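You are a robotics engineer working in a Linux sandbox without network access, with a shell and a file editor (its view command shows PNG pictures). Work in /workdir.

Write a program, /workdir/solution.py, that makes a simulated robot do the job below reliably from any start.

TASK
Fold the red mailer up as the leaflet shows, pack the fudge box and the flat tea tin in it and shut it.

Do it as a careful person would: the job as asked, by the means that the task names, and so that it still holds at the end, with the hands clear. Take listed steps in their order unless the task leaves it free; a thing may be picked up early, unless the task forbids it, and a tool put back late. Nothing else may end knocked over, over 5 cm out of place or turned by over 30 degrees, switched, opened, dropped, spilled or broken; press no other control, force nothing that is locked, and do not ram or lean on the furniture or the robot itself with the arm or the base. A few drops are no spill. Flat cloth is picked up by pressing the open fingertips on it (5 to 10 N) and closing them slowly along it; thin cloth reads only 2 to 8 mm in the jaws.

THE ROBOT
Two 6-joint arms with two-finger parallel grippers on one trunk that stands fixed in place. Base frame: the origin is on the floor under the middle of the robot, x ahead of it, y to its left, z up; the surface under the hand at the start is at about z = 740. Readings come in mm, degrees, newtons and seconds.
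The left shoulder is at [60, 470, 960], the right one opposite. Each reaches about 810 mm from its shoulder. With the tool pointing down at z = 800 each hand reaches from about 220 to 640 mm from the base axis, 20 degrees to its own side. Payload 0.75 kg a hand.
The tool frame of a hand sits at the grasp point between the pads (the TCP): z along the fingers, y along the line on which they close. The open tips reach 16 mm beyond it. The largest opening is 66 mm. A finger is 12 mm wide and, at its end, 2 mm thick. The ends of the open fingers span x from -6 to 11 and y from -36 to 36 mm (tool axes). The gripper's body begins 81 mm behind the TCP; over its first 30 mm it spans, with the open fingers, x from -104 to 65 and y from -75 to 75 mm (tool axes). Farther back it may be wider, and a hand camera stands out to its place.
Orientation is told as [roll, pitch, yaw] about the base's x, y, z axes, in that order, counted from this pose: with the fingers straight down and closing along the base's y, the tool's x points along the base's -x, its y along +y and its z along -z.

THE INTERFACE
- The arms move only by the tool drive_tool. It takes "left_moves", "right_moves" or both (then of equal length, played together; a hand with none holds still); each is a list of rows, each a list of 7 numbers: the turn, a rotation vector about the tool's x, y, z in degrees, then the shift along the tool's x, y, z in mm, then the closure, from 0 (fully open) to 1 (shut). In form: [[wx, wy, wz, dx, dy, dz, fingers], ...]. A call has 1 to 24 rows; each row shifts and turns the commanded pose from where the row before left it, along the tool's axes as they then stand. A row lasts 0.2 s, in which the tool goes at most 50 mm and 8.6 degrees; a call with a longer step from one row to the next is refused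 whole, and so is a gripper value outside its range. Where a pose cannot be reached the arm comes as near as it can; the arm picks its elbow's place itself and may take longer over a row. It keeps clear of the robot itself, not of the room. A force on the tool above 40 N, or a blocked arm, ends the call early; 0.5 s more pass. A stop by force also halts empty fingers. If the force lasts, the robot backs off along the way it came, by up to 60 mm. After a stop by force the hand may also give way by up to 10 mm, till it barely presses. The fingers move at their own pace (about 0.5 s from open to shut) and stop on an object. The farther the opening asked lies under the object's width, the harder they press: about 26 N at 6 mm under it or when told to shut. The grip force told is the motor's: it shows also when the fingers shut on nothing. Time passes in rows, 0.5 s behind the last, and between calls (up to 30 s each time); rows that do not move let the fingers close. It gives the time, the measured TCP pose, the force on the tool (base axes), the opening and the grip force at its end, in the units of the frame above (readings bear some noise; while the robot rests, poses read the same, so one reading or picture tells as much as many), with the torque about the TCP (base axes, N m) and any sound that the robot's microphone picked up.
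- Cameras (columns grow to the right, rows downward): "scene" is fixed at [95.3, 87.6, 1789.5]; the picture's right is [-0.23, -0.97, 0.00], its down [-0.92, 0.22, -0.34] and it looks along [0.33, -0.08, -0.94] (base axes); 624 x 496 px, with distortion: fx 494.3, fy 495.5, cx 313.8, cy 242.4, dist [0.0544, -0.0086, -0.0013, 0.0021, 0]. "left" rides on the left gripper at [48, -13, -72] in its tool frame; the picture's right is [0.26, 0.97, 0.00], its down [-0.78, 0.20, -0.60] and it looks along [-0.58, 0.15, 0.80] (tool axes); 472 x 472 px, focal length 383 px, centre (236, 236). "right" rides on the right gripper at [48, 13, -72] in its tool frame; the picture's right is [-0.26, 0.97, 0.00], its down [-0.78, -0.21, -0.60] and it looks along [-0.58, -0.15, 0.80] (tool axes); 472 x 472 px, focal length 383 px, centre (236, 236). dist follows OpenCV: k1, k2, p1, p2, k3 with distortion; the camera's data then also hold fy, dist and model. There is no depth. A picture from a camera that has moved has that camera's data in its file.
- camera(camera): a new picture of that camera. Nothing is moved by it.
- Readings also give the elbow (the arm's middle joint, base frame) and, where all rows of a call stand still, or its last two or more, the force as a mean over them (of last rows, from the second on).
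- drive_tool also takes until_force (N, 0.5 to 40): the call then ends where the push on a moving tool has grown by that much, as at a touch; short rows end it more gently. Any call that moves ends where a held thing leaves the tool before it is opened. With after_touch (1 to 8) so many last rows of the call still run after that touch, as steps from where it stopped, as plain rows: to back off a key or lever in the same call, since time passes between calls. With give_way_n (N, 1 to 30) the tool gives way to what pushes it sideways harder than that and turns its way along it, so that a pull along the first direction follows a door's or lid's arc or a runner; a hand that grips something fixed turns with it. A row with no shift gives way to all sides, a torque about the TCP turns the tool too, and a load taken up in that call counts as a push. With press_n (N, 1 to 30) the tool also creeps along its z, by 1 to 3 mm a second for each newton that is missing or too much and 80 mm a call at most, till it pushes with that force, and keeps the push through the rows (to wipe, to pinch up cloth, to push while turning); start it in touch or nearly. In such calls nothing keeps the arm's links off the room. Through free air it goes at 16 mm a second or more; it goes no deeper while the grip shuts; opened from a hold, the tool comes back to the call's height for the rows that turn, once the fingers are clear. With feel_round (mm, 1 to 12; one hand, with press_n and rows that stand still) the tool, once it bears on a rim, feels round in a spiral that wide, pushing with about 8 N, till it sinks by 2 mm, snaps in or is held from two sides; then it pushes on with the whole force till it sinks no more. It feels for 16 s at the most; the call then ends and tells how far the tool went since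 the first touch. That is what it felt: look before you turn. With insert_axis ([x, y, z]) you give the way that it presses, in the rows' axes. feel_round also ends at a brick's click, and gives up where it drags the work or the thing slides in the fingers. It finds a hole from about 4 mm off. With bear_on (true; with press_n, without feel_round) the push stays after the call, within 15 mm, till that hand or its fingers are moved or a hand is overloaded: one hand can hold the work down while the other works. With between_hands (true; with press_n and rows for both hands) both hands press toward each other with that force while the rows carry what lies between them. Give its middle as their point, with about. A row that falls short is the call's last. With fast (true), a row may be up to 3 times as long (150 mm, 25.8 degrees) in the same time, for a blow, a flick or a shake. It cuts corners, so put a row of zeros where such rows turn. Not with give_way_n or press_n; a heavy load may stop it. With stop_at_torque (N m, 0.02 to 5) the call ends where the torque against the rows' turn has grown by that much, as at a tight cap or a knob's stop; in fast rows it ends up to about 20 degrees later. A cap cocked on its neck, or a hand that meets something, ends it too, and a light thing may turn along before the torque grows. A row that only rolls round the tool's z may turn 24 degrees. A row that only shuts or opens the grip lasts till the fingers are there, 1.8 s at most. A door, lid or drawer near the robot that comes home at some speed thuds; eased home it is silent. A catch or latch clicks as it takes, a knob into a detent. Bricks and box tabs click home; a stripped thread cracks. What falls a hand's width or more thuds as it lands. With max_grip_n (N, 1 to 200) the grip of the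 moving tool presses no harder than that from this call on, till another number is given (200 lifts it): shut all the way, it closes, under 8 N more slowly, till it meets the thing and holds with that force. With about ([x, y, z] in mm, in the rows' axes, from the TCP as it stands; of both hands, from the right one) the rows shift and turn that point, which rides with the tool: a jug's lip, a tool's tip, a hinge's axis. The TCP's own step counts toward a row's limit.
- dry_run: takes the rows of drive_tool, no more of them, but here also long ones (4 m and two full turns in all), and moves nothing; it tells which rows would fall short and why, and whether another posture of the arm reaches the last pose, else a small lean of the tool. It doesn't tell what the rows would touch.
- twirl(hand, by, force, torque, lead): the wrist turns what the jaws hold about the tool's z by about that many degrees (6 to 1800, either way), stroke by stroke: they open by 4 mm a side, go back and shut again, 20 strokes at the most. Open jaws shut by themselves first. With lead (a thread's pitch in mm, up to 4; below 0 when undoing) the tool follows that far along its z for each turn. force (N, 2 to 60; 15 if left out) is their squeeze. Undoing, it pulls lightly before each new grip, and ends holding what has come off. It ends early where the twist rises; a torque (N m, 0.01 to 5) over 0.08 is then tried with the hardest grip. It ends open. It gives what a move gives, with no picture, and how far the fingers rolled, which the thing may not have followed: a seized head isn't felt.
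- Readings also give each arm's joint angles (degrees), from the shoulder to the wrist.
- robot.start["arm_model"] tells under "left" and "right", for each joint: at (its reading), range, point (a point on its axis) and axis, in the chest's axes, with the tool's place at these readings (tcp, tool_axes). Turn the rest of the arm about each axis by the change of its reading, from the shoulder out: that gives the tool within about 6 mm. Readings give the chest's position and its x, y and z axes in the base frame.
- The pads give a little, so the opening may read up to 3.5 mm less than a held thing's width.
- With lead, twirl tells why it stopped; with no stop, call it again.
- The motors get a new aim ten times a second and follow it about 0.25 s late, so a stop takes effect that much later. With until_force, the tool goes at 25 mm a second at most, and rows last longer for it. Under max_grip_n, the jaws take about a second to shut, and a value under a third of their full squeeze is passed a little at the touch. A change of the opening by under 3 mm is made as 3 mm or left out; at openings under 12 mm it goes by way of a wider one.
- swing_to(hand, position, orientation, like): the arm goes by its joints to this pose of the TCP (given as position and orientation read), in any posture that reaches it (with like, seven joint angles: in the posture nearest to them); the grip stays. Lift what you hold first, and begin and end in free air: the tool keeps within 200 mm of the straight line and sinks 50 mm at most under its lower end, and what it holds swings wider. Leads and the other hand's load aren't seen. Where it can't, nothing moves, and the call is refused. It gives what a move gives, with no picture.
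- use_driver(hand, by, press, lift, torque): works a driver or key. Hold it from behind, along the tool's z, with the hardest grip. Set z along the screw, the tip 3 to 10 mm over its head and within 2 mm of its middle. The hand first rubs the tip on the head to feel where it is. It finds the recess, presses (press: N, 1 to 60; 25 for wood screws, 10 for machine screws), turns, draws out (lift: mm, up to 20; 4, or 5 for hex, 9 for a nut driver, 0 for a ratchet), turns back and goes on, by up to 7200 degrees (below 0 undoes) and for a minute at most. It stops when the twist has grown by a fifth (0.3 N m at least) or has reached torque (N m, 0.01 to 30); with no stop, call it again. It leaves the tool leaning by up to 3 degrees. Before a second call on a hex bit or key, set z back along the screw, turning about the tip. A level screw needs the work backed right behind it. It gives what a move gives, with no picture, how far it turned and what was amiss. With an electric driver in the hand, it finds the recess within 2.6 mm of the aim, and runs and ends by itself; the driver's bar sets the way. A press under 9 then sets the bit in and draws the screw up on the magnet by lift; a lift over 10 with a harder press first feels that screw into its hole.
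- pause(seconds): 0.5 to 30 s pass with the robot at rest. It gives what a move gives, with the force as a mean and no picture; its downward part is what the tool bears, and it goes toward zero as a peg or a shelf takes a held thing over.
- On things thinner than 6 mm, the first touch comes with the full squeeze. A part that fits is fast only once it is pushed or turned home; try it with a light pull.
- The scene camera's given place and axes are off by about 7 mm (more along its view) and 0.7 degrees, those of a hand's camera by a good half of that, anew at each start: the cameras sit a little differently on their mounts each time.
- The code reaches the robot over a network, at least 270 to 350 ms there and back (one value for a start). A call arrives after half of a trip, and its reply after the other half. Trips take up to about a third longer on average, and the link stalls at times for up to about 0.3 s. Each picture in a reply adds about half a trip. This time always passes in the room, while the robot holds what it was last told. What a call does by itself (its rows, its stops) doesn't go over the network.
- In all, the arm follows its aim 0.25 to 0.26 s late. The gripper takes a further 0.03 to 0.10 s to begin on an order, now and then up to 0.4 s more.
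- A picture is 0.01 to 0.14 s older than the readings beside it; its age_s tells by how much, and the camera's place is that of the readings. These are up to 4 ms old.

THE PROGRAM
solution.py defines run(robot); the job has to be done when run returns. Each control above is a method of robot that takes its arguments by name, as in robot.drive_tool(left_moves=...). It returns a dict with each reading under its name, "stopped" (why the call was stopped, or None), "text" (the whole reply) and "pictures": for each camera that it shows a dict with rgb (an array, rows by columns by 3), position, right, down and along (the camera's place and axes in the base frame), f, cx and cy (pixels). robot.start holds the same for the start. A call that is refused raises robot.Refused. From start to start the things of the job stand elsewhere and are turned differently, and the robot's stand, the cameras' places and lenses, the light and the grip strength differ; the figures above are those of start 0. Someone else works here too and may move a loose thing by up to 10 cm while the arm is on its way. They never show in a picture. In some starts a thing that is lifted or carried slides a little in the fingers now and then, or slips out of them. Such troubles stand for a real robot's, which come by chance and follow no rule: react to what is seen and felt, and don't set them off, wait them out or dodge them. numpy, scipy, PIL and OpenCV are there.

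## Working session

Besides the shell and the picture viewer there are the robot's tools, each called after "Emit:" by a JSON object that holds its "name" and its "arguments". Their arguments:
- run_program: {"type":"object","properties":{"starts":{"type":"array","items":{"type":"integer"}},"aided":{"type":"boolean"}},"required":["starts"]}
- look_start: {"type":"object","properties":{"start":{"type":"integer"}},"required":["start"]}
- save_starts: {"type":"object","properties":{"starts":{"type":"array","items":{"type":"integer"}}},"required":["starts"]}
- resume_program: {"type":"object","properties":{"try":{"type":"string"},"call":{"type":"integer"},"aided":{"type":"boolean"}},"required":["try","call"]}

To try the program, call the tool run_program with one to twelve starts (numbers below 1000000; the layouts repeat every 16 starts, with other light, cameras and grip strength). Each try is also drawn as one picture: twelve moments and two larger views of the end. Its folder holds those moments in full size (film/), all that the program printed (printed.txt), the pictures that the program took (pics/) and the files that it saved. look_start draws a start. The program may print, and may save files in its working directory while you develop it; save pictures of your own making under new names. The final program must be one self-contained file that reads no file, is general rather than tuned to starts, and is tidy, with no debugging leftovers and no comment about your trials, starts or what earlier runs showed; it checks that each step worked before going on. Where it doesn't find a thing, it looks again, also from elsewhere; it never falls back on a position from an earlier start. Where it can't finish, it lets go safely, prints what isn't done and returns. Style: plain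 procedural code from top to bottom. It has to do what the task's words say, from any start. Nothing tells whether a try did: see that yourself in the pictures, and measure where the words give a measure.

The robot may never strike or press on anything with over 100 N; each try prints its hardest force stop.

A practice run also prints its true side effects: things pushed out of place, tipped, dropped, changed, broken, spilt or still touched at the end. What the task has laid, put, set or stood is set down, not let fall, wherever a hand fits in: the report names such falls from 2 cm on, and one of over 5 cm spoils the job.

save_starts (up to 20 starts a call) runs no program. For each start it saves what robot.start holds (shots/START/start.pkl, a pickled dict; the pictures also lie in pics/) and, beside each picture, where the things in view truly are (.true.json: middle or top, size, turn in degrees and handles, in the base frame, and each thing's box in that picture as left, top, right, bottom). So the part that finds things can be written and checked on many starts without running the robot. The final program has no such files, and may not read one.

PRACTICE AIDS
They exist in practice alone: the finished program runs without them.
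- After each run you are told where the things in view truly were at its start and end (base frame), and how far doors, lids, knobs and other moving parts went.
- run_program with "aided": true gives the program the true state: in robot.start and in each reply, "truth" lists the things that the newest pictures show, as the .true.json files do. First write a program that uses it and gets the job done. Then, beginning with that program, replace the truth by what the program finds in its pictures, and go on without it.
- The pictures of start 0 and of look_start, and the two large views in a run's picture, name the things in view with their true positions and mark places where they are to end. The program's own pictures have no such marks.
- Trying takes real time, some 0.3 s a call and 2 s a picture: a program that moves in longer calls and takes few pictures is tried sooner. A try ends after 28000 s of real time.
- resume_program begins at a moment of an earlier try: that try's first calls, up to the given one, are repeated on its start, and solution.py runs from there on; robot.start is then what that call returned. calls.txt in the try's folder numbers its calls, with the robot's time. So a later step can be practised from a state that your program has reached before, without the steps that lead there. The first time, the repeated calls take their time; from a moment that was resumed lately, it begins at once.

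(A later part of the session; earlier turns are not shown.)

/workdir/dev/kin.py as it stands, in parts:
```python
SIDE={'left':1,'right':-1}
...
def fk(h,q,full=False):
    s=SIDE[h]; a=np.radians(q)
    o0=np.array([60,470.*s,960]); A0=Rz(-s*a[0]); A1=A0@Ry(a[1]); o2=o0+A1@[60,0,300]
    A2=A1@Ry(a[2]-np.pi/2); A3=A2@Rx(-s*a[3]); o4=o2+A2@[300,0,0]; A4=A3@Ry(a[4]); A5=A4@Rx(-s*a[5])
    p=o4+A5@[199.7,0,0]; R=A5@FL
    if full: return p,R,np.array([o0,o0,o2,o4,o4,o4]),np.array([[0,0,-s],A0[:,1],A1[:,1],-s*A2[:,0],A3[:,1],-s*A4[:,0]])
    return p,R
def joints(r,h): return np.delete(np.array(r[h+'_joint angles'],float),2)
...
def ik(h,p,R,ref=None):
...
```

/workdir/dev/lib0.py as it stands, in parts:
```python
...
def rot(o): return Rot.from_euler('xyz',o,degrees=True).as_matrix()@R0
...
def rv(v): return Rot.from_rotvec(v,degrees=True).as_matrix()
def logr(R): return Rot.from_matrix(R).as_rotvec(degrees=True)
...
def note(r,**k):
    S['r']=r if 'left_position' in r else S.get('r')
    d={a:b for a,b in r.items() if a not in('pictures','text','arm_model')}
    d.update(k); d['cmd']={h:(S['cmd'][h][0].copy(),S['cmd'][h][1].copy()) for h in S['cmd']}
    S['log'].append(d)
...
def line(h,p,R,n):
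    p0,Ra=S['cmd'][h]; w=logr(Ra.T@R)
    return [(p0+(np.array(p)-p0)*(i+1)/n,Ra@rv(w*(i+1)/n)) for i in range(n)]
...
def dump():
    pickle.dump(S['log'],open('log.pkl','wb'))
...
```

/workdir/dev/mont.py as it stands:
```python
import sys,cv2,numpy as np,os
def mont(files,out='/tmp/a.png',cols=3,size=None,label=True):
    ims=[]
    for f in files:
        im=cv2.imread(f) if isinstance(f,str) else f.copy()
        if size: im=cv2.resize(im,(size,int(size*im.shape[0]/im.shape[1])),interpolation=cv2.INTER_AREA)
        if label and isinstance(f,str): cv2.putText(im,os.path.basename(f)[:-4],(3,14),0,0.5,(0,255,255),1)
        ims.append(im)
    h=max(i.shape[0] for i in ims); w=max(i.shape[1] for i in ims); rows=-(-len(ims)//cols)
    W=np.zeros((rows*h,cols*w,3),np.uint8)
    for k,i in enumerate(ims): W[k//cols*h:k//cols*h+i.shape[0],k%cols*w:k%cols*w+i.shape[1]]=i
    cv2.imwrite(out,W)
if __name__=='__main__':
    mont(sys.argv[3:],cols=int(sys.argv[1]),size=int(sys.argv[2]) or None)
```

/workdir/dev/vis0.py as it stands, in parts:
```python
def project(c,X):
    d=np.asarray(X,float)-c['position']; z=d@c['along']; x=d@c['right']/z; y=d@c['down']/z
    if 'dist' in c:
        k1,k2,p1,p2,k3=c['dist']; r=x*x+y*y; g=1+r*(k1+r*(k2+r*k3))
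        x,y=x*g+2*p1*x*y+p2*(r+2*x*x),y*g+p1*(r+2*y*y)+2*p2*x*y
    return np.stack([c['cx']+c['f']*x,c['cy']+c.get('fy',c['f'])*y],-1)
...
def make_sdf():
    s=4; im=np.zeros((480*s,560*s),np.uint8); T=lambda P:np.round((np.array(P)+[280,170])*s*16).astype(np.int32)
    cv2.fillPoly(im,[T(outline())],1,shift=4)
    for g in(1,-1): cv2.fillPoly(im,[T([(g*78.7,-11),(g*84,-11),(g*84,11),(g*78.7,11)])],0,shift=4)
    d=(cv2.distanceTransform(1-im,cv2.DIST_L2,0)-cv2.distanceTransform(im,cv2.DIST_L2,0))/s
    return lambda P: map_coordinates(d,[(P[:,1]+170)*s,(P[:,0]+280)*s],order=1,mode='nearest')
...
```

View /tmp/a.png

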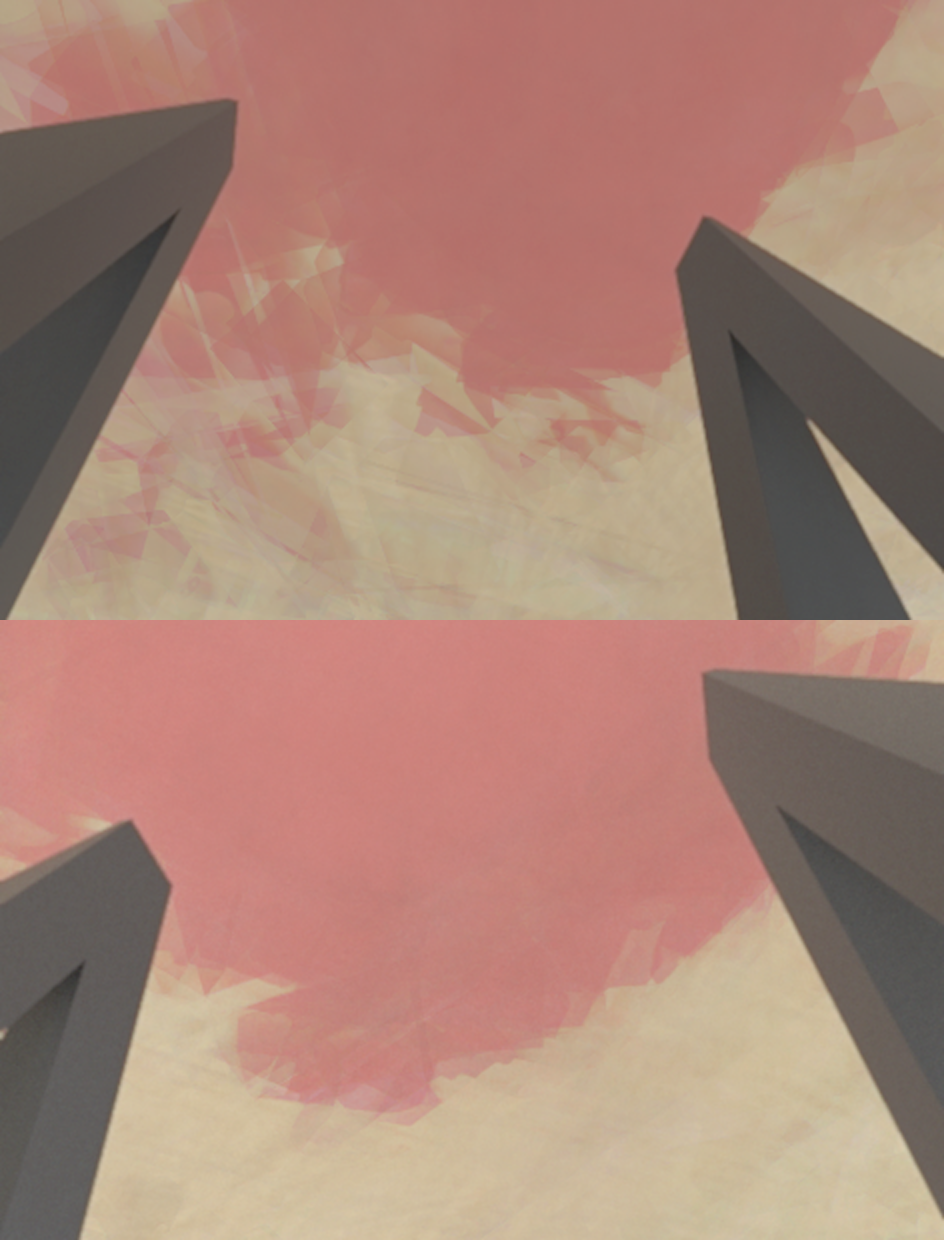

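```bash
cd /workdir; cat >> dev/vis0.py <<'E'
def finger_edge(rgbs):
    a=gaussian_filter(np.percentile([r[...,0] for r in rgbs],80,axis=0).astype(np.float32),0.7)
    m=(a<0.55*np.median(a[60:300,150:320])).astype(np.uint8); m=cv2.morphologyEx(m,cv2.MORPH_OPEN,np.ones((3,3)))
    cs,_=cv2.findContours(m,cv2.RETR_EXTERNAL,cv2.CHAIN_APPROX_NONE)
    P=np.vstack([c[:,0] for c in cs if len(c)>300]).astype(float); P=P[(P[:,0]>5)&(P[:,0]<466)&(P[:,1]<330)][::2]
    gy,gx=np.gradient(gaussian_filter(m.astype(np.float32),2)); S_=lambda im,P: map_coordinates(im,[P[...,1],P[...,0]],order=1,mode='nearest')
    N=-np.c_[S_(gx,P),S_(gy,P)]; N/=np.linalg.norm(N,axis=1)[:,None]+1e-9
    t=np.arange(-3,3.01,.25); d=np.maximum(np.diff(S_(a,P[:,None]+t[:,None]*N[:,None]),axis=1),0)**2
    return P+N*((d*(t[1:]-.125)).sum(1)/(d.sum(1)+1e-9))[:,None]
def finger_res(F,w,cp,cR,c,uv):
    xa,xb,zt,w0,t,dx1,dy1,dx3,dy3=F; best=np.full(len(uv),1e3)
    for s in(1,-1):
        y=w/2+w0; V=np.array([[xb+60*dx1,s*(y+t+60*dy1),zt-60],[xb,s*(y+t),zt],[xb,s*y,zt],[xa,s*y,zt],[xa-60*dx3,s*(y+60*dy3),zt-60]])
        V=(V-cp)@cR; V=V[:,:2]/V[:,2:]*c['f']+[c['cx'],c['cy']]
        for a,b in zip(V,V[1:]):
            k=np.clip((uv-a)@(b-a)/((b-a)@(b-a)),0,1); d=uv-a-k[:,None]*(b-a)
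            e=np.linalg.norm(d,axis=1)*np.sign(s*(d[:,0]*(b-a)[1]-d[:,1]*(b-a)[0]))
            best=np.where(np.abs(e)<np.abs(best),e,best)
    return best
E
cat > dev/cal2.py <<'E'
import sys; sys.path.insert(0,'/workdir/dev')
for f in('lib0','kin','vis0'): exec(open(f'/workdir/dev/{f}.py').read())
np.set_printoptions(linewidth=200,suppress=True,precision=2)
sdf=make_sdf(); out=pickle.load(open('/tmp/cal1.pkl','rb'))
K=list(out); FE={k:finger_edge([e['l']['pic']['rgb'] for e in out[k][0]]) for k in K}
for k in K:
    D=out[k][0]; D[:]=[e for e in D if len(e['res'])>60 and np.median(np.abs(e['res']))<1]
    for e in D:
        e['dd']=e['d'][np.abs(e['res'])<2][::4]; p,R,o,ax=fk(k[1],e['q'],True)
        ms=[(0.8,o[0]+(o[2]-o[0])*.6),(0.7,o[2]+(o[3]-o[2])*.5),(0.9,p-R[:,2]*125-R[:,0]*15)]
        e['tau']=np.array([sum(np.cross((c-o[j])/1000,[0,0,-9.81*m])@ax[j] for i,(m,c) in enumerate(ms) if i>=[0,0,1,2,2,2][j]) for j in range(6)])
def resid(k,cp,cR,d):
    O,RB=out[k][1:]; w=d@cR.T; t=(O[2]-cp[2])/np.minimum(w[:,2],-0.05); return sdf((cp+t[:,None]*w-O)@RB)*250/t
def fun(z,mode,split=False):
    F=z[:9]; g=z[9:21]; R_=[];Rf=[]
    for i,k in enumerate(K):
        x=z[21+15*i:36+15*i]; D=out[k][0]; e=D[0]; cp=e['cp']+x[6:9]; cR=rv(x[9:12])@e['cR']
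        Rf.append(0.5*finger_res(F,66,cp,cR,e['l']['pic'],FE[k]))
        for e in D:
            p,R=fk(k[1],e['q']+x[:6]+mode*(g[:6]*e['tau']+g[6:]*np.tanh(e['tau']/0.03)))
            R_.append(resid(k,rv([0,0,x[14]])@(p+R@cp-out[k][1])+out[k][1]+[x[12],x[13],0],rv([0,0,x[14]])@R@cR,e['dd']))
    if split: return np.concatenate(R_),np.concatenate(Rf)*2
    return np.concatenate(R_+Rf+[z[21:]*np.tile([.1]*6+[.05]*3+[1]*3+[1,1,1],4),g*.1])
z=np.r_[[-2.5,7.5,16,0,1,.35,.42,.35,.06],np.zeros(12)]
for x in ([0.46,0.14,-0.11,-1.69,0.85,-0.39,5.99,-0.08,-6.53],[-1.32,-0.21,-0.05,3.4,0.8,2.75,-6.49,4.13,10.76],[-0.33,-0.15,0.19,1.38,-0.45,-3.82,4.12,2.21,-4.6],[-0.35,0.31,-0.31,0.08,1.18,2.79,-4.17,-1.35,2.28]): z=np.r_[z,x,np.zeros(6)]
for mode,fs in((0,5),(0,.7),(1,.7)):
    z=least_squares(fun,z,args=(mode,),loss='cauchy',f_scale=fs,max_nfev=15).x
    a,b=fun(z,mode,True); print('mode',mode,'med',np.median(np.abs(a)),np.median(np.abs(b)),'\nF',z[:9],'\ng',z[9:21]); print(z[21:].reshape(4,15))
E
time python3 dev/cal2.py
```

```text
mode 0 med 0.5079101029848876 1.6080977861656764 
F [-0.8   9.62 12.88 -0.64 25.13  0.31 -3.36  0.32  0.09] 
g [ 0. -0. -0. -0.  0.  0. -0.  0.  0. -0.  0.  0.]
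[[ 0.41  0.13 -0.27 -1.69  0.85 -0.43  5.98 -0.13 -5.31 -0.01  0.01  0.18  0.1  -0.08 -0.29]
 [-1.35 -0.14  0.06  3.4   0.8   2.6  -8.19  4.47  7.59  0.08  0.02  0.04 -0.02 -0.1  -0.02]
 [-0.43 -0.14  0.23  1.37 -0.36 -4.95  5.07  1.21 -5.   -0.02 -0.37  0.1  -0.08  0.21  0.04]
 [-0.31  0.35 -0.4   0.05  1.04  3.24 -3.89 -1.81  2.31 -0.13  0.14  0.2   0.11 -0.01  0.06]]
mode 0 med 0.39744717021853976 0.37321219855366083 
F [-1.19  8.32 15.21 -0.25 61.74  0.37 -3.36  0.36  0.1 ] 
g [ 0. -0.  0. -0. -0.  0.  0. -0.  0. -0.  0.  0.]
[[ 0.35  0.03 -0.07 -1.65  0.85 -0.33  5.94 -0.27 -5.48 -0.07 -0.    0.29  0.69 -1.41 -0.36]
 [-1.27 -0.16 -0.    3.38  0.78  2.65 -7.41  4.64  9.49  0.14 -0.28  0.02  0.02 -1.16 -0.05]
 [-0.39 -0.19  0.19  1.36 -0.42 -4.92  4.64  0.87 -4.25 -0.08 -0.31  0.04 -0.59  1.35  0.01]
 [-0.39  0.18 -0.21  0.09  1.13  3.15 -4.6  -1.93  2.77 -0.24  0.2   0.42  0.43  1.61  0.21]]
mode 1 med 0.37816522633404315 0.31894804899005313 
F [-1.46  7.93 15.5  -0.01 79.64  0.35 -4.29  0.36  0.1 ] 
g [-0.    0.01 -0.   -0.15 -0.2  -0.08 -0.   -0.01 -0.07 -0.02  0.01  0.02]
[[ 0.31  0.04  0.03 -1.65  0.84 -0.23  6.18 -0.27 -6.   -0.07 -0.02  0.37  0.77 -2.07 -0.42]
 [-1.29 -0.17  0.04  3.38  0.74  2.54 -7.44  4.96  9.35  0.19 -0.24  0.13 -0.4  -1.41 -0.05]
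 [-0.37 -0.17  0.22  1.36 -0.44 -5.    4.66  0.65 -4.59 -0.1  -0.29 -0.05 -0.57  1.66  0.03]
 [-0.44  0.15 -0.08  0.1   1.1   3.35 -4.6  -2.11  2.11 -0.25  0.25  0.23  0.31  2.28  0.23]]
real	0m47.145s
user	0m54.629s
sys	0m0.271s
```

```bash
cd /workdir; sed -i 's/F=z\[:9\]; g=z\[9:21\]/F=z[:9].copy(); F[4]=1.0; F[5]=F[7]; g=z[9:21]/; s/z=np.r_\[\[-2.5,7.5,16,0,1,.35,.42,.35,.06\]/z=np.r_[[-1.5,8,15.5,0,1,.36,.42,.36,.08]/; s/for mode,fs in((0,5),(0,.7),(1,.7))/for mode,fs in((0,2),(0,.7),(0,.5))/' dev/cal2.py
cat >> dev/cal2.py <<'E'
pickle.dump(z,open('/tmp/z.pkl','wb'))
# tip error per picture, after the global fit
for i,k in enumerate(K):
    x=z[21+15*i:36+15*i]; D=out[k][0]; e=D[0]; cp=e['cp']+x[6:9]; cR=rv(x[9:12])@e['cR']; E=[]
    for e in D:
        p,R=fk(k[1],e['q']+x[:6]); 
        def f(y):
            p,R=fk(k[1],e['q']+x[:6]+y); return np.r_[resid(k,rv([0,0,x[14]])@(p+R@cp-out[k][1])+out[k][1]+[x[12],x[13],0],rv([0,0,x[14]])@R@cR,e['dd']),y*3]
        s=least_squares(f,np.zeros(6),loss='cauchy',f_scale=.5); E.append(np.r_[s.x,fk(k[1],e['q']+x[:6]+s.x)[0]-p,np.median(np.abs(s.fun))])
    print(k,np.std(E,0)[:9],np.mean(E,0)[9])
E
time python3 dev/cal2.py | tail -13
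```

```text
 [-0.43 -0.19  0.18  1.36 -0.43 -5.15  4.58  0.8  -4.24 -0.05 -0.31 -0.19 -1.05  1.35 -0.06]
 [-0.46  0.18 -0.19  0.09  1.14  3.33 -4.49 -2.3   2.57 -0.29  0.19  0.24  0.05  2.21  0.27]]
mode 0 med 0.390705386683049 0.297151419450843 
F [    -2.17      8.38     16.25      0.12  -5815.17 -11789.52      0.31      0.25      0.06] 
g [-0. -0.  0.  0. -0. -0. -0.  0.  0.  0.  0.  0.]
[[ 0.22 -0.01  0.04 -1.63  0.84 -1.14  5.69 -1.26 -5.7  -0.09  0.   -0.55  0.26 -2.63 -0.5 ]
 [-1.26 -0.16 -0.06  3.37  0.79  2.3  -7.58  4.97  9.93  0.16 -0.28  0.4  -0.27 -1.62 -0.03]
 [-0.44 -0.17  0.14  1.35 -0.42 -5.33  4.5   0.43 -4.11 -0.09 -0.31 -0.38 -1.27  1.45 -0.06]
 [-0.48  0.16 -0.16  0.09  1.13  3.28 -4.5  -2.17  2.67 -0.27  0.19  0.29 -0.13  2.39  0.29]]
('008_start13', 'left') [0.05 0.08 0.06 0.07 0.06 0.07 0.27 0.3  0.45] 0.2382215632075933
('008_start13', 'right') [0.05 0.07 0.09 0.08 0.09 0.09 0.28 0.31 0.53] 0.27173698539604435
('008_start4', 'left') [0.06 0.1  0.08 0.06 0.11 0.1  0.28 0.37 0.57] 0.23596624745344896
('008_start4', 'right') [0.07 0.07 0.07 0.12 0.09 0.12 0.34 0.27 0.48] 0.21853068074966692
real	0m43.808s
user	0m51.320s
sys	0m0.212s
```

```bash
cd /workdir; cat > /tmp/t.py <<'E'
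import sys; sys.path.insert(0,'/workdir/dev')
for f in('lib0','kin'): exec(open(f'/workdir/dev/{f}.py').read())
np.set_printoptions(linewidth=200,suppress=True,precision=2)
def tau(h,q):
    p,R,o,ax=fk(h,q,True)
    ms=[(0.8,o[0]+(o[2]-o[0])*.6),(0.7,o[2]+(o[3]-o[2])*.5),(0.9,p-R[:,2]*125-R[:,0]*15)]
    return np.array([sum(np.cross((c-o[j])/1000,[0,0,-9.81*m])@ax[j] for i,(m,c) in enumerate(ms) if i>=[0,0,1,2,2,2][j]) for j in range(6)])
for f in ('008_start13','008_start4'):
  L=pickle.load(open(f'runs/{f}/log.pkl','rb'))
  for h in SIDE:
    D=[l for l in L if 'qc' in l and l['hands']==[h]]
    E=np.array([ik(h,l[h+'_position'],rot(l[h+'_orientation']),l['qc'])-l['qc'] for l in D]); dq=np.array([l['qc']-l['qprev'] for l in D]);T=np.array([tau(h,l['qc']) for l in D])
    print(f,h)
    for j in range(6):
        ok=np.abs(dq[:,j])>4; A=np.c_[np.ones(len(D)),T[:,j],np.sign(dq[:,j])][ok]
        x=np.linalg.lstsq(A,E[ok,j],rcond=None)[0]; print('  j',j,x,'sd %.2f'%np.std(A@x-E[ok,j]),'tau %.1f %.1f'%(T[:,j].min(),T[:,j].max()))
    if f=='008_start13' and h=='left':
        print(np.c_[E,dq[:,1],T[:,1]][:16])
E
python3 /tmp/t.py
```

```text
008_start13 left
  j 0 [ 0.09  0.   -0.19] sd 0.15 tau 0.0 0.0
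  j 1 [-0.22  0.22 -1.2 ] sd 0.30 tau 4.7 9.3
  j 2 [-1.78  0.59 -0.4 ] sd 0.45 tau 2.7 3.9
  j 3 [ 0.04  0.93 -0.18] sd 0.23 tau -0.4 0.3
  j 4 [-0.04  0.41 -0.13] sd 0.37 tau -0.2 0.3
  j 5 [ 0.07  2.25 -0.27] sd 0.29 tau -0.1 0.1
[[ -0.24  -0.28   1.61   0.02  -0.25   0.38  35.65   7.49]
 [  0.13   1.95   0.02  -0.39  -0.05  -0.32 -23.57   4.71]
 [ -0.02   0.32   0.56   0.06  -0.28   0.44  23.89   7.15]
 [  0.07   0.32   0.99   0.08  -0.19  -0.71   3.88   7.81]
 [  0.41   2.4   -0.27  -0.56  -0.67   0.42  -2.87   6.56]
 [ -0.19   0.56   0.32   0.1    0.26  -0.01   8.65   8.16]
 [ -0.12   2.34  -0.29   0.22   0.48  -0.25 -14.6    6.52]
 [  0.     0.24   0.76   0.21   0.14   0.47   9.05   7.87]
 [  0.13   0.38  -0.57   0.93   0.84  -0.42   5.43   7.61]
 [  0.43   2.31  -0.36  -0.41   0.03   0.54 -22.81   5.88]
 [ -0.15   0.19   1.09   0.26  -0.2   -0.43  16.34   7.96]
 [  0.37   0.57  -0.83  -0.96   0.71   1.1    6.56   8.09]
 [ -0.02   2.58   0.54   0.07  -0.39   0.44 -17.32   6.85]
 [  0.6    1.8    0.29  -0.53  -0.26   0.77  -8.06   5.73]
 [ -0.4    0.71  -0.17   0.63  -0.15  -0.58  20.38   7.22]
 [  0.14   0.39   0.82  -0.12  -0.18   0.02   3.59   7.79]]
008_start13 right
  j 0 [ 0.07  0.   -0.18] sd 0.14 tau 0.0 0.0
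  j 1 [-0.51  0.26 -1.19] sd 0.21 tau 4.6 9.5
  j 2 [ 0.3  -0.03 -0.42] sd 0.32 tau 3.0 3.9
  j 3 [-0.07  0.83 -0.08] sd 0.17 tau -0.4 0.3
  j 4 [-0.04  0.45 -0.13] sd 0.22 tau -0.2 0.3
  j 5 [ 0.13  0.79 -0.26] sd 0.18 tau -0.0 0.1
008_start4 left
  j 0 [-0.15  0.   -0.12] sd 0.10 tau 0.0 0.0
  j 1 [-0.5   0.27 -1.11] sd 0.16 tau 4.8 8.8
  j 2 [ 0.51 -0.11 -0.48] sd 0.21 tau 2.6 3.9
  j 3 [ 0.12  0.95 -0.14] sd 0.22 tau -0.4 0.3
  j 4 [ 0.12  0.17 -0.29] sd 0.19 tau -0.3 0.3
  j 5 [-0.15  3.74 -0.24] sd 0.24 tau -0.1 0.1
008_start4 right
  j 0 [ 0.04  0.   -0.18] sd 0.08 tau 0.0 0.0
  j 1 [ 0.26  0.15 -1.16] sd 0.17 tau 5.1 9.3
  j 2 [ 1.03 -0.19 -0.49] sd 0.22 tau 2.8 3.9
  j 3 [ 0.04  0.65 -0.14] sd 0.15 tau -0.3 0.4
  j 4 [-0.03  0.21 -0.17] sd 0.22 tau -0.4 0.3
  j 5 [-0.01 -0.48 -0.17] sd 0.21 tau -0.1 0.1
```

```bash
cd /workdir; cat > /tmp/t2.py <<'E'
exec(open('/tmp/t.py').read().split("for f in ('008")[0])
from scipy.optimize import least_squares
for f in ('008_start13','008_start4'):
  L=pickle.load(open(f'runs/{f}/log.pkl','rb'))
  for h in SIDE:
    D=[l for l in L if 'qc' in l and l['hands']==[h]]
    Q=np.array([ik(h,l[h+'_position'],rot(l[h+'_orientation']),l['qc']) for l in D]); dq=np.array([l['qc']-l['qprev'] for l in D]);T=np.array([tau(h,l['qc']) for l in D])
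    p0,R0_=fk(h,D[0]['qprev'])
    def fun(x):
        W=rv(x[3:6]); QC=np.array([ik(h,W@(l['cmd'][h][0]-p0)+p0+x[:3],W@l['cmd'][h][1],l['qc']) for l in D])
        return np.r_[((Q-QC-x[6:12]*T+x[12:18]*np.sign(dq)-np.r_[0,x[18:20],0,0,0])*(np.abs(dq)>4)).ravel(),x*0.01]
    s=least_squares(fun,np.zeros(20),loss='soft_l1',f_scale=.1)
    print(f,h,s.x[:6],s.x[6:12],s.x[12:18],s.x[18:],'\n   sd',s.fun[:-20].reshape(-1,6).std(0))
    sw=[l for l in L if l['kind']=='swing' and l['hand']==h][0]; print('   swing err',np.array(sw[h+'_position'])-p0,logr(rot(sw[h+'_orientation'])@R0_.T))
E
python3 /tmp/t2.py
```

```text
008_start13 left [-1.18 -0.35  0.01  0.03  0.09  0.09] [0.   0.19 0.69 0.8  0.12 2.04] [0.19 1.19 0.44 0.16 0.14 0.27] [-0.02 -2.1 ] 
   sd [0.13 0.28 0.44 0.19 0.32 0.26]
   swing err [  5.54  -0.29 -13.5 ] [-0.46  2.05 -0.02]
008_start13 right [-0.1   1.25 -1.14 -0.21  0.07 -0.03] [ 0.    0.27 -0.24  0.6   0.93  1.56] [0.16 1.19 0.46 0.11 0.16 0.27] [-0.91  1.05] 
   sd [0.11 0.21 0.3  0.17 0.21 0.18]
   swing err [ 6.44 -0.21 -9.2 ] [ 0.1   1.71 -0.03]
008_start4 left [0.84 0.32 0.11 0.09 0.2  0.09] [-0.    0.28  0.05  0.61 -0.24  1.81] [0.11 1.13 0.44 0.08 0.29 0.24] [-0.65  0.04] 
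   sd [0.09 0.15 0.21 0.15 0.18 0.2 ]
   swing err [  5.04  -0.59 -12.9 ] [-0.4   2.27  0.  ]
008_start4 right [-0.65  0.2  -0.48 -0.03  0.12 -0.07] [ 0.    0.14 -0.26  0.46  0.1  -1.22] [0.17 1.16 0.48 0.15 0.17 0.16] [0.31 1.27] 
   sd [0.07 0.16 0.18 0.13 0.19 0.21]
   swing err [ 7.14 -0.81 -9.  ] [0.26 1.48 0.1 ]
```

```bash
cd /workdir; cat > /tmp/t2.py <<'E'
exec(open('/tmp/t.py').read().split("for f in ('008")[0])
def jt(h,l):
    q=ik(h,l[h+'_position'],rot(l[h+'_orientation']),joints(l,h)); p,R,o,ax=fk(h,q,True)
    F=np.array(l[h+'_wrist_force']);M=np.array(l[h+'_ft_torque'])
    qc=ik(h,*l['cmd'][h],q)
    return q,q-qc,np.array([(np.cross((p-o[j])/1000,F)+M)@ax[j] for j in range(6)])
for f,h,n in (('004_start13','left',7),('005_start13','right',99)):
  L=[l for l in pickle.load(open(f'runs/{f}/log.pkl','rb')) if l['kind']=='drive' and l['hands']==[h]]
  for l in L[:n]: q,e,t=jt(h,l); print(h,e,t)
L=[l for l in pickle.load(open(f'runs/008_start4/log.pkl','rb')) if 'qc' in l and l['hands']==['right']]
for l in L[:10]: q,e,t=jt('right',l); print(e,t)
E
python3 /tmp/t2.py
```

```text
left [-0.14  0.18  0.23  0.07 -0.13 -0.16] [ 0.2  -0.52 -0.28  0.04  0.   -0.01]
left [-0.12  0.    0.72  0.04 -0.43 -0.04] [ 0.06 -0.66 -0.37  0.02 -0.02 -0.  ]
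left [-0.11 -0.45  0.86  0.08 -0.44 -0.09] [ 0.16 -2.97 -0.86  0.03  0.1  -0.01]
left [-0.15 -1.59  0.84  0.22 -0.09 -0.18] [ 0.23 -7.12 -1.25  0.09  0.57 -0.02]
left [-0.14 -2.52  0.46  0.06  0.05  0.05] [ -0.13 -10.09  -1.52   0.05   0.83  -0.03]
left [ 0.03 -3.88  0.39 -0.37  0.8   0.46] [ 0.13 -0.64 -1.2   0.08 -0.55  0.04]
right [ 0.05  0.3   0.58 -0.2  -0.    0.18] [ 0.64  0.1   1.12 -0.36  0.67 -0.01]
right [-0.05 -0.19  0.69 -0.38  0.19  0.58] [-0.07 -2.49  1.92 -0.59  1.77  0.24]
right [-1.44 -0.2   0.79 -1.    0.75  0.75] [-2.7  -3.8   2.78 -1.32  1.88  0.31]
right [-2.03 -0.18  0.76 -1.01  0.64  0.71] [-4.33 -5.24  2.46 -1.38  1.8   0.33]
right [-2.14 -0.25  0.73 -0.63  0.25  0.36] [-4.73 -5.11  0.63 -0.77  0.85  0.2 ]
right [-2.19 -0.25  0.49 -0.44 -0.05 -0.36] [-5.11 -4.3  -0.42 -0.61 -0.04 -0.03]
right [-2.17  0.71  0.25  0.2  -0.31 -1.23] [-5.84 -3.46 -0.93 -0.57 -0.84 -0.11]
right [-1.98  1.54 -0.05 -0.13 -0.63 -0.76] [-5.58 -1.36 -1.05 -0.55 -1.72 -0.16]
right [-2.1   2.26 -0.09 -0.51 -0.74 -0.86] [-5.56  0.71 -0.43 -0.88 -2.37 -0.15]
right [-2.49  2.1   0.16 -0.68 -0.84 -0.88] [-6.82  0.31  0.06 -1.22 -2.42 -0.08]
right [-3.5   1.56  0.6  -1.19 -0.85 -0.9 ] [-8.62 -0.56  0.69 -1.82 -2.4  -0.13]
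right [-3.05 -0.24  0.78 -0.84 -0.42  0.27] [-7.14 -5.13  0.54 -1.3  -0.    0.2 ]
right [-1.27 -0.1  -0.    0.62  0.16 -0.25] [-2.67 -6.08 -3.77  1.04  0.26 -0.05]
right [-0.98 -0.48  0.16  0.32  0.02 -0.49] [-1.54 -2.93 -2.16  0.6  -0.3  -0.14]
[-0.16  0.35 -0.08  0.48  0.26 -0.14] [-0.21 -0.39 -0.05 -0.06  0.23  0.02]
[ 0.08  2.15 -0.01  0.01  0.14 -0.09] [ 0.14  0.26 -1.03  0.06 -0.56 -0.02]
[-0.23  0.32  0.7   0.26 -0.1  -0.06] [-0.6   0.1   1.33 -0.06  0.88  0.  ]
[0.04 0.56 0.46 0.05 0.13 0.07] [-0.36  1.7   2.14  0.05  1.38 -0.01]
[ 0.13  2.73 -0.32 -0.1   0.09 -0.21] [-0.19 -0.17 -1.59 -0.13 -1.   -0.02]
[ 0.35  2.03 -0.05 -0.41 -0.25  0.69] [ 0.16 -0.08 -1.43  0.16 -1.   -0.  ]
[-0.05  0.2   1.05 -0.27 -0.03  0.1 ] [-0.44  0.55  1.45 -0.21  0.94 -0.02]
[-0.19  0.34  1.13  0.06 -0.31 -0.14] [-0.42  0.34  1.48 -0.08  1.17  0.01]
[-0.11  2.73 -0.09  0.01 -0.32  0.28] [ 0.02  0.26 -0.95  0.05 -0.83  0.03]
[ 0.16  0.38  0.58 -0.1   0.   -0.45] [ 0.28 -0.2   0.44 -0.03  0.46 -0.04]
```

```bash
cd /workdir; cat > /tmp/t.py <<'E'
import sys; sys.path.insert(0,'/workdir/dev')
for f in('lib0','kin','vis0'): exec(open(f'/workdir/dev/{f}.py').read())
from mont import mont
ims=[]
for i,z in((1,833),(5,833),(6,833),(9,833),(1,740),(5,740),(6,740),(9,740),(0,740),(2,740),(7,740),(10,740)):
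    c=pickle.load(open(f'shots/{i}/start.pkl','rb'))['pictures']['scene']
    s=.36
    y,x=np.meshgrid(np.arange(520,-520,-1/s),np.arange(850,0,-1/s))
    m=project(c,np.stack([x,y,0*x+z],-1)).astype(np.float32)
    im=cv2.remap(c['rgb'][...,::-1].copy(),m[...,0],m[...,1],cv2.INTER_LINEAR)
    for a in range(100,850,100):
        k=int((850-a)*s); cv2.line(im,(0,k),(999,k),(0,200,0),1); cv2.putText(im,str(a),(0,k),0,.35,(0,255,255))
    cv2.putText(im,f'{i} z{z}',(150,15),0,.5,(255,255,0)); ims.append(im)
mont(ims,cols=4)
E
python3 /tmp/t.py
```

```text
(no output)
```

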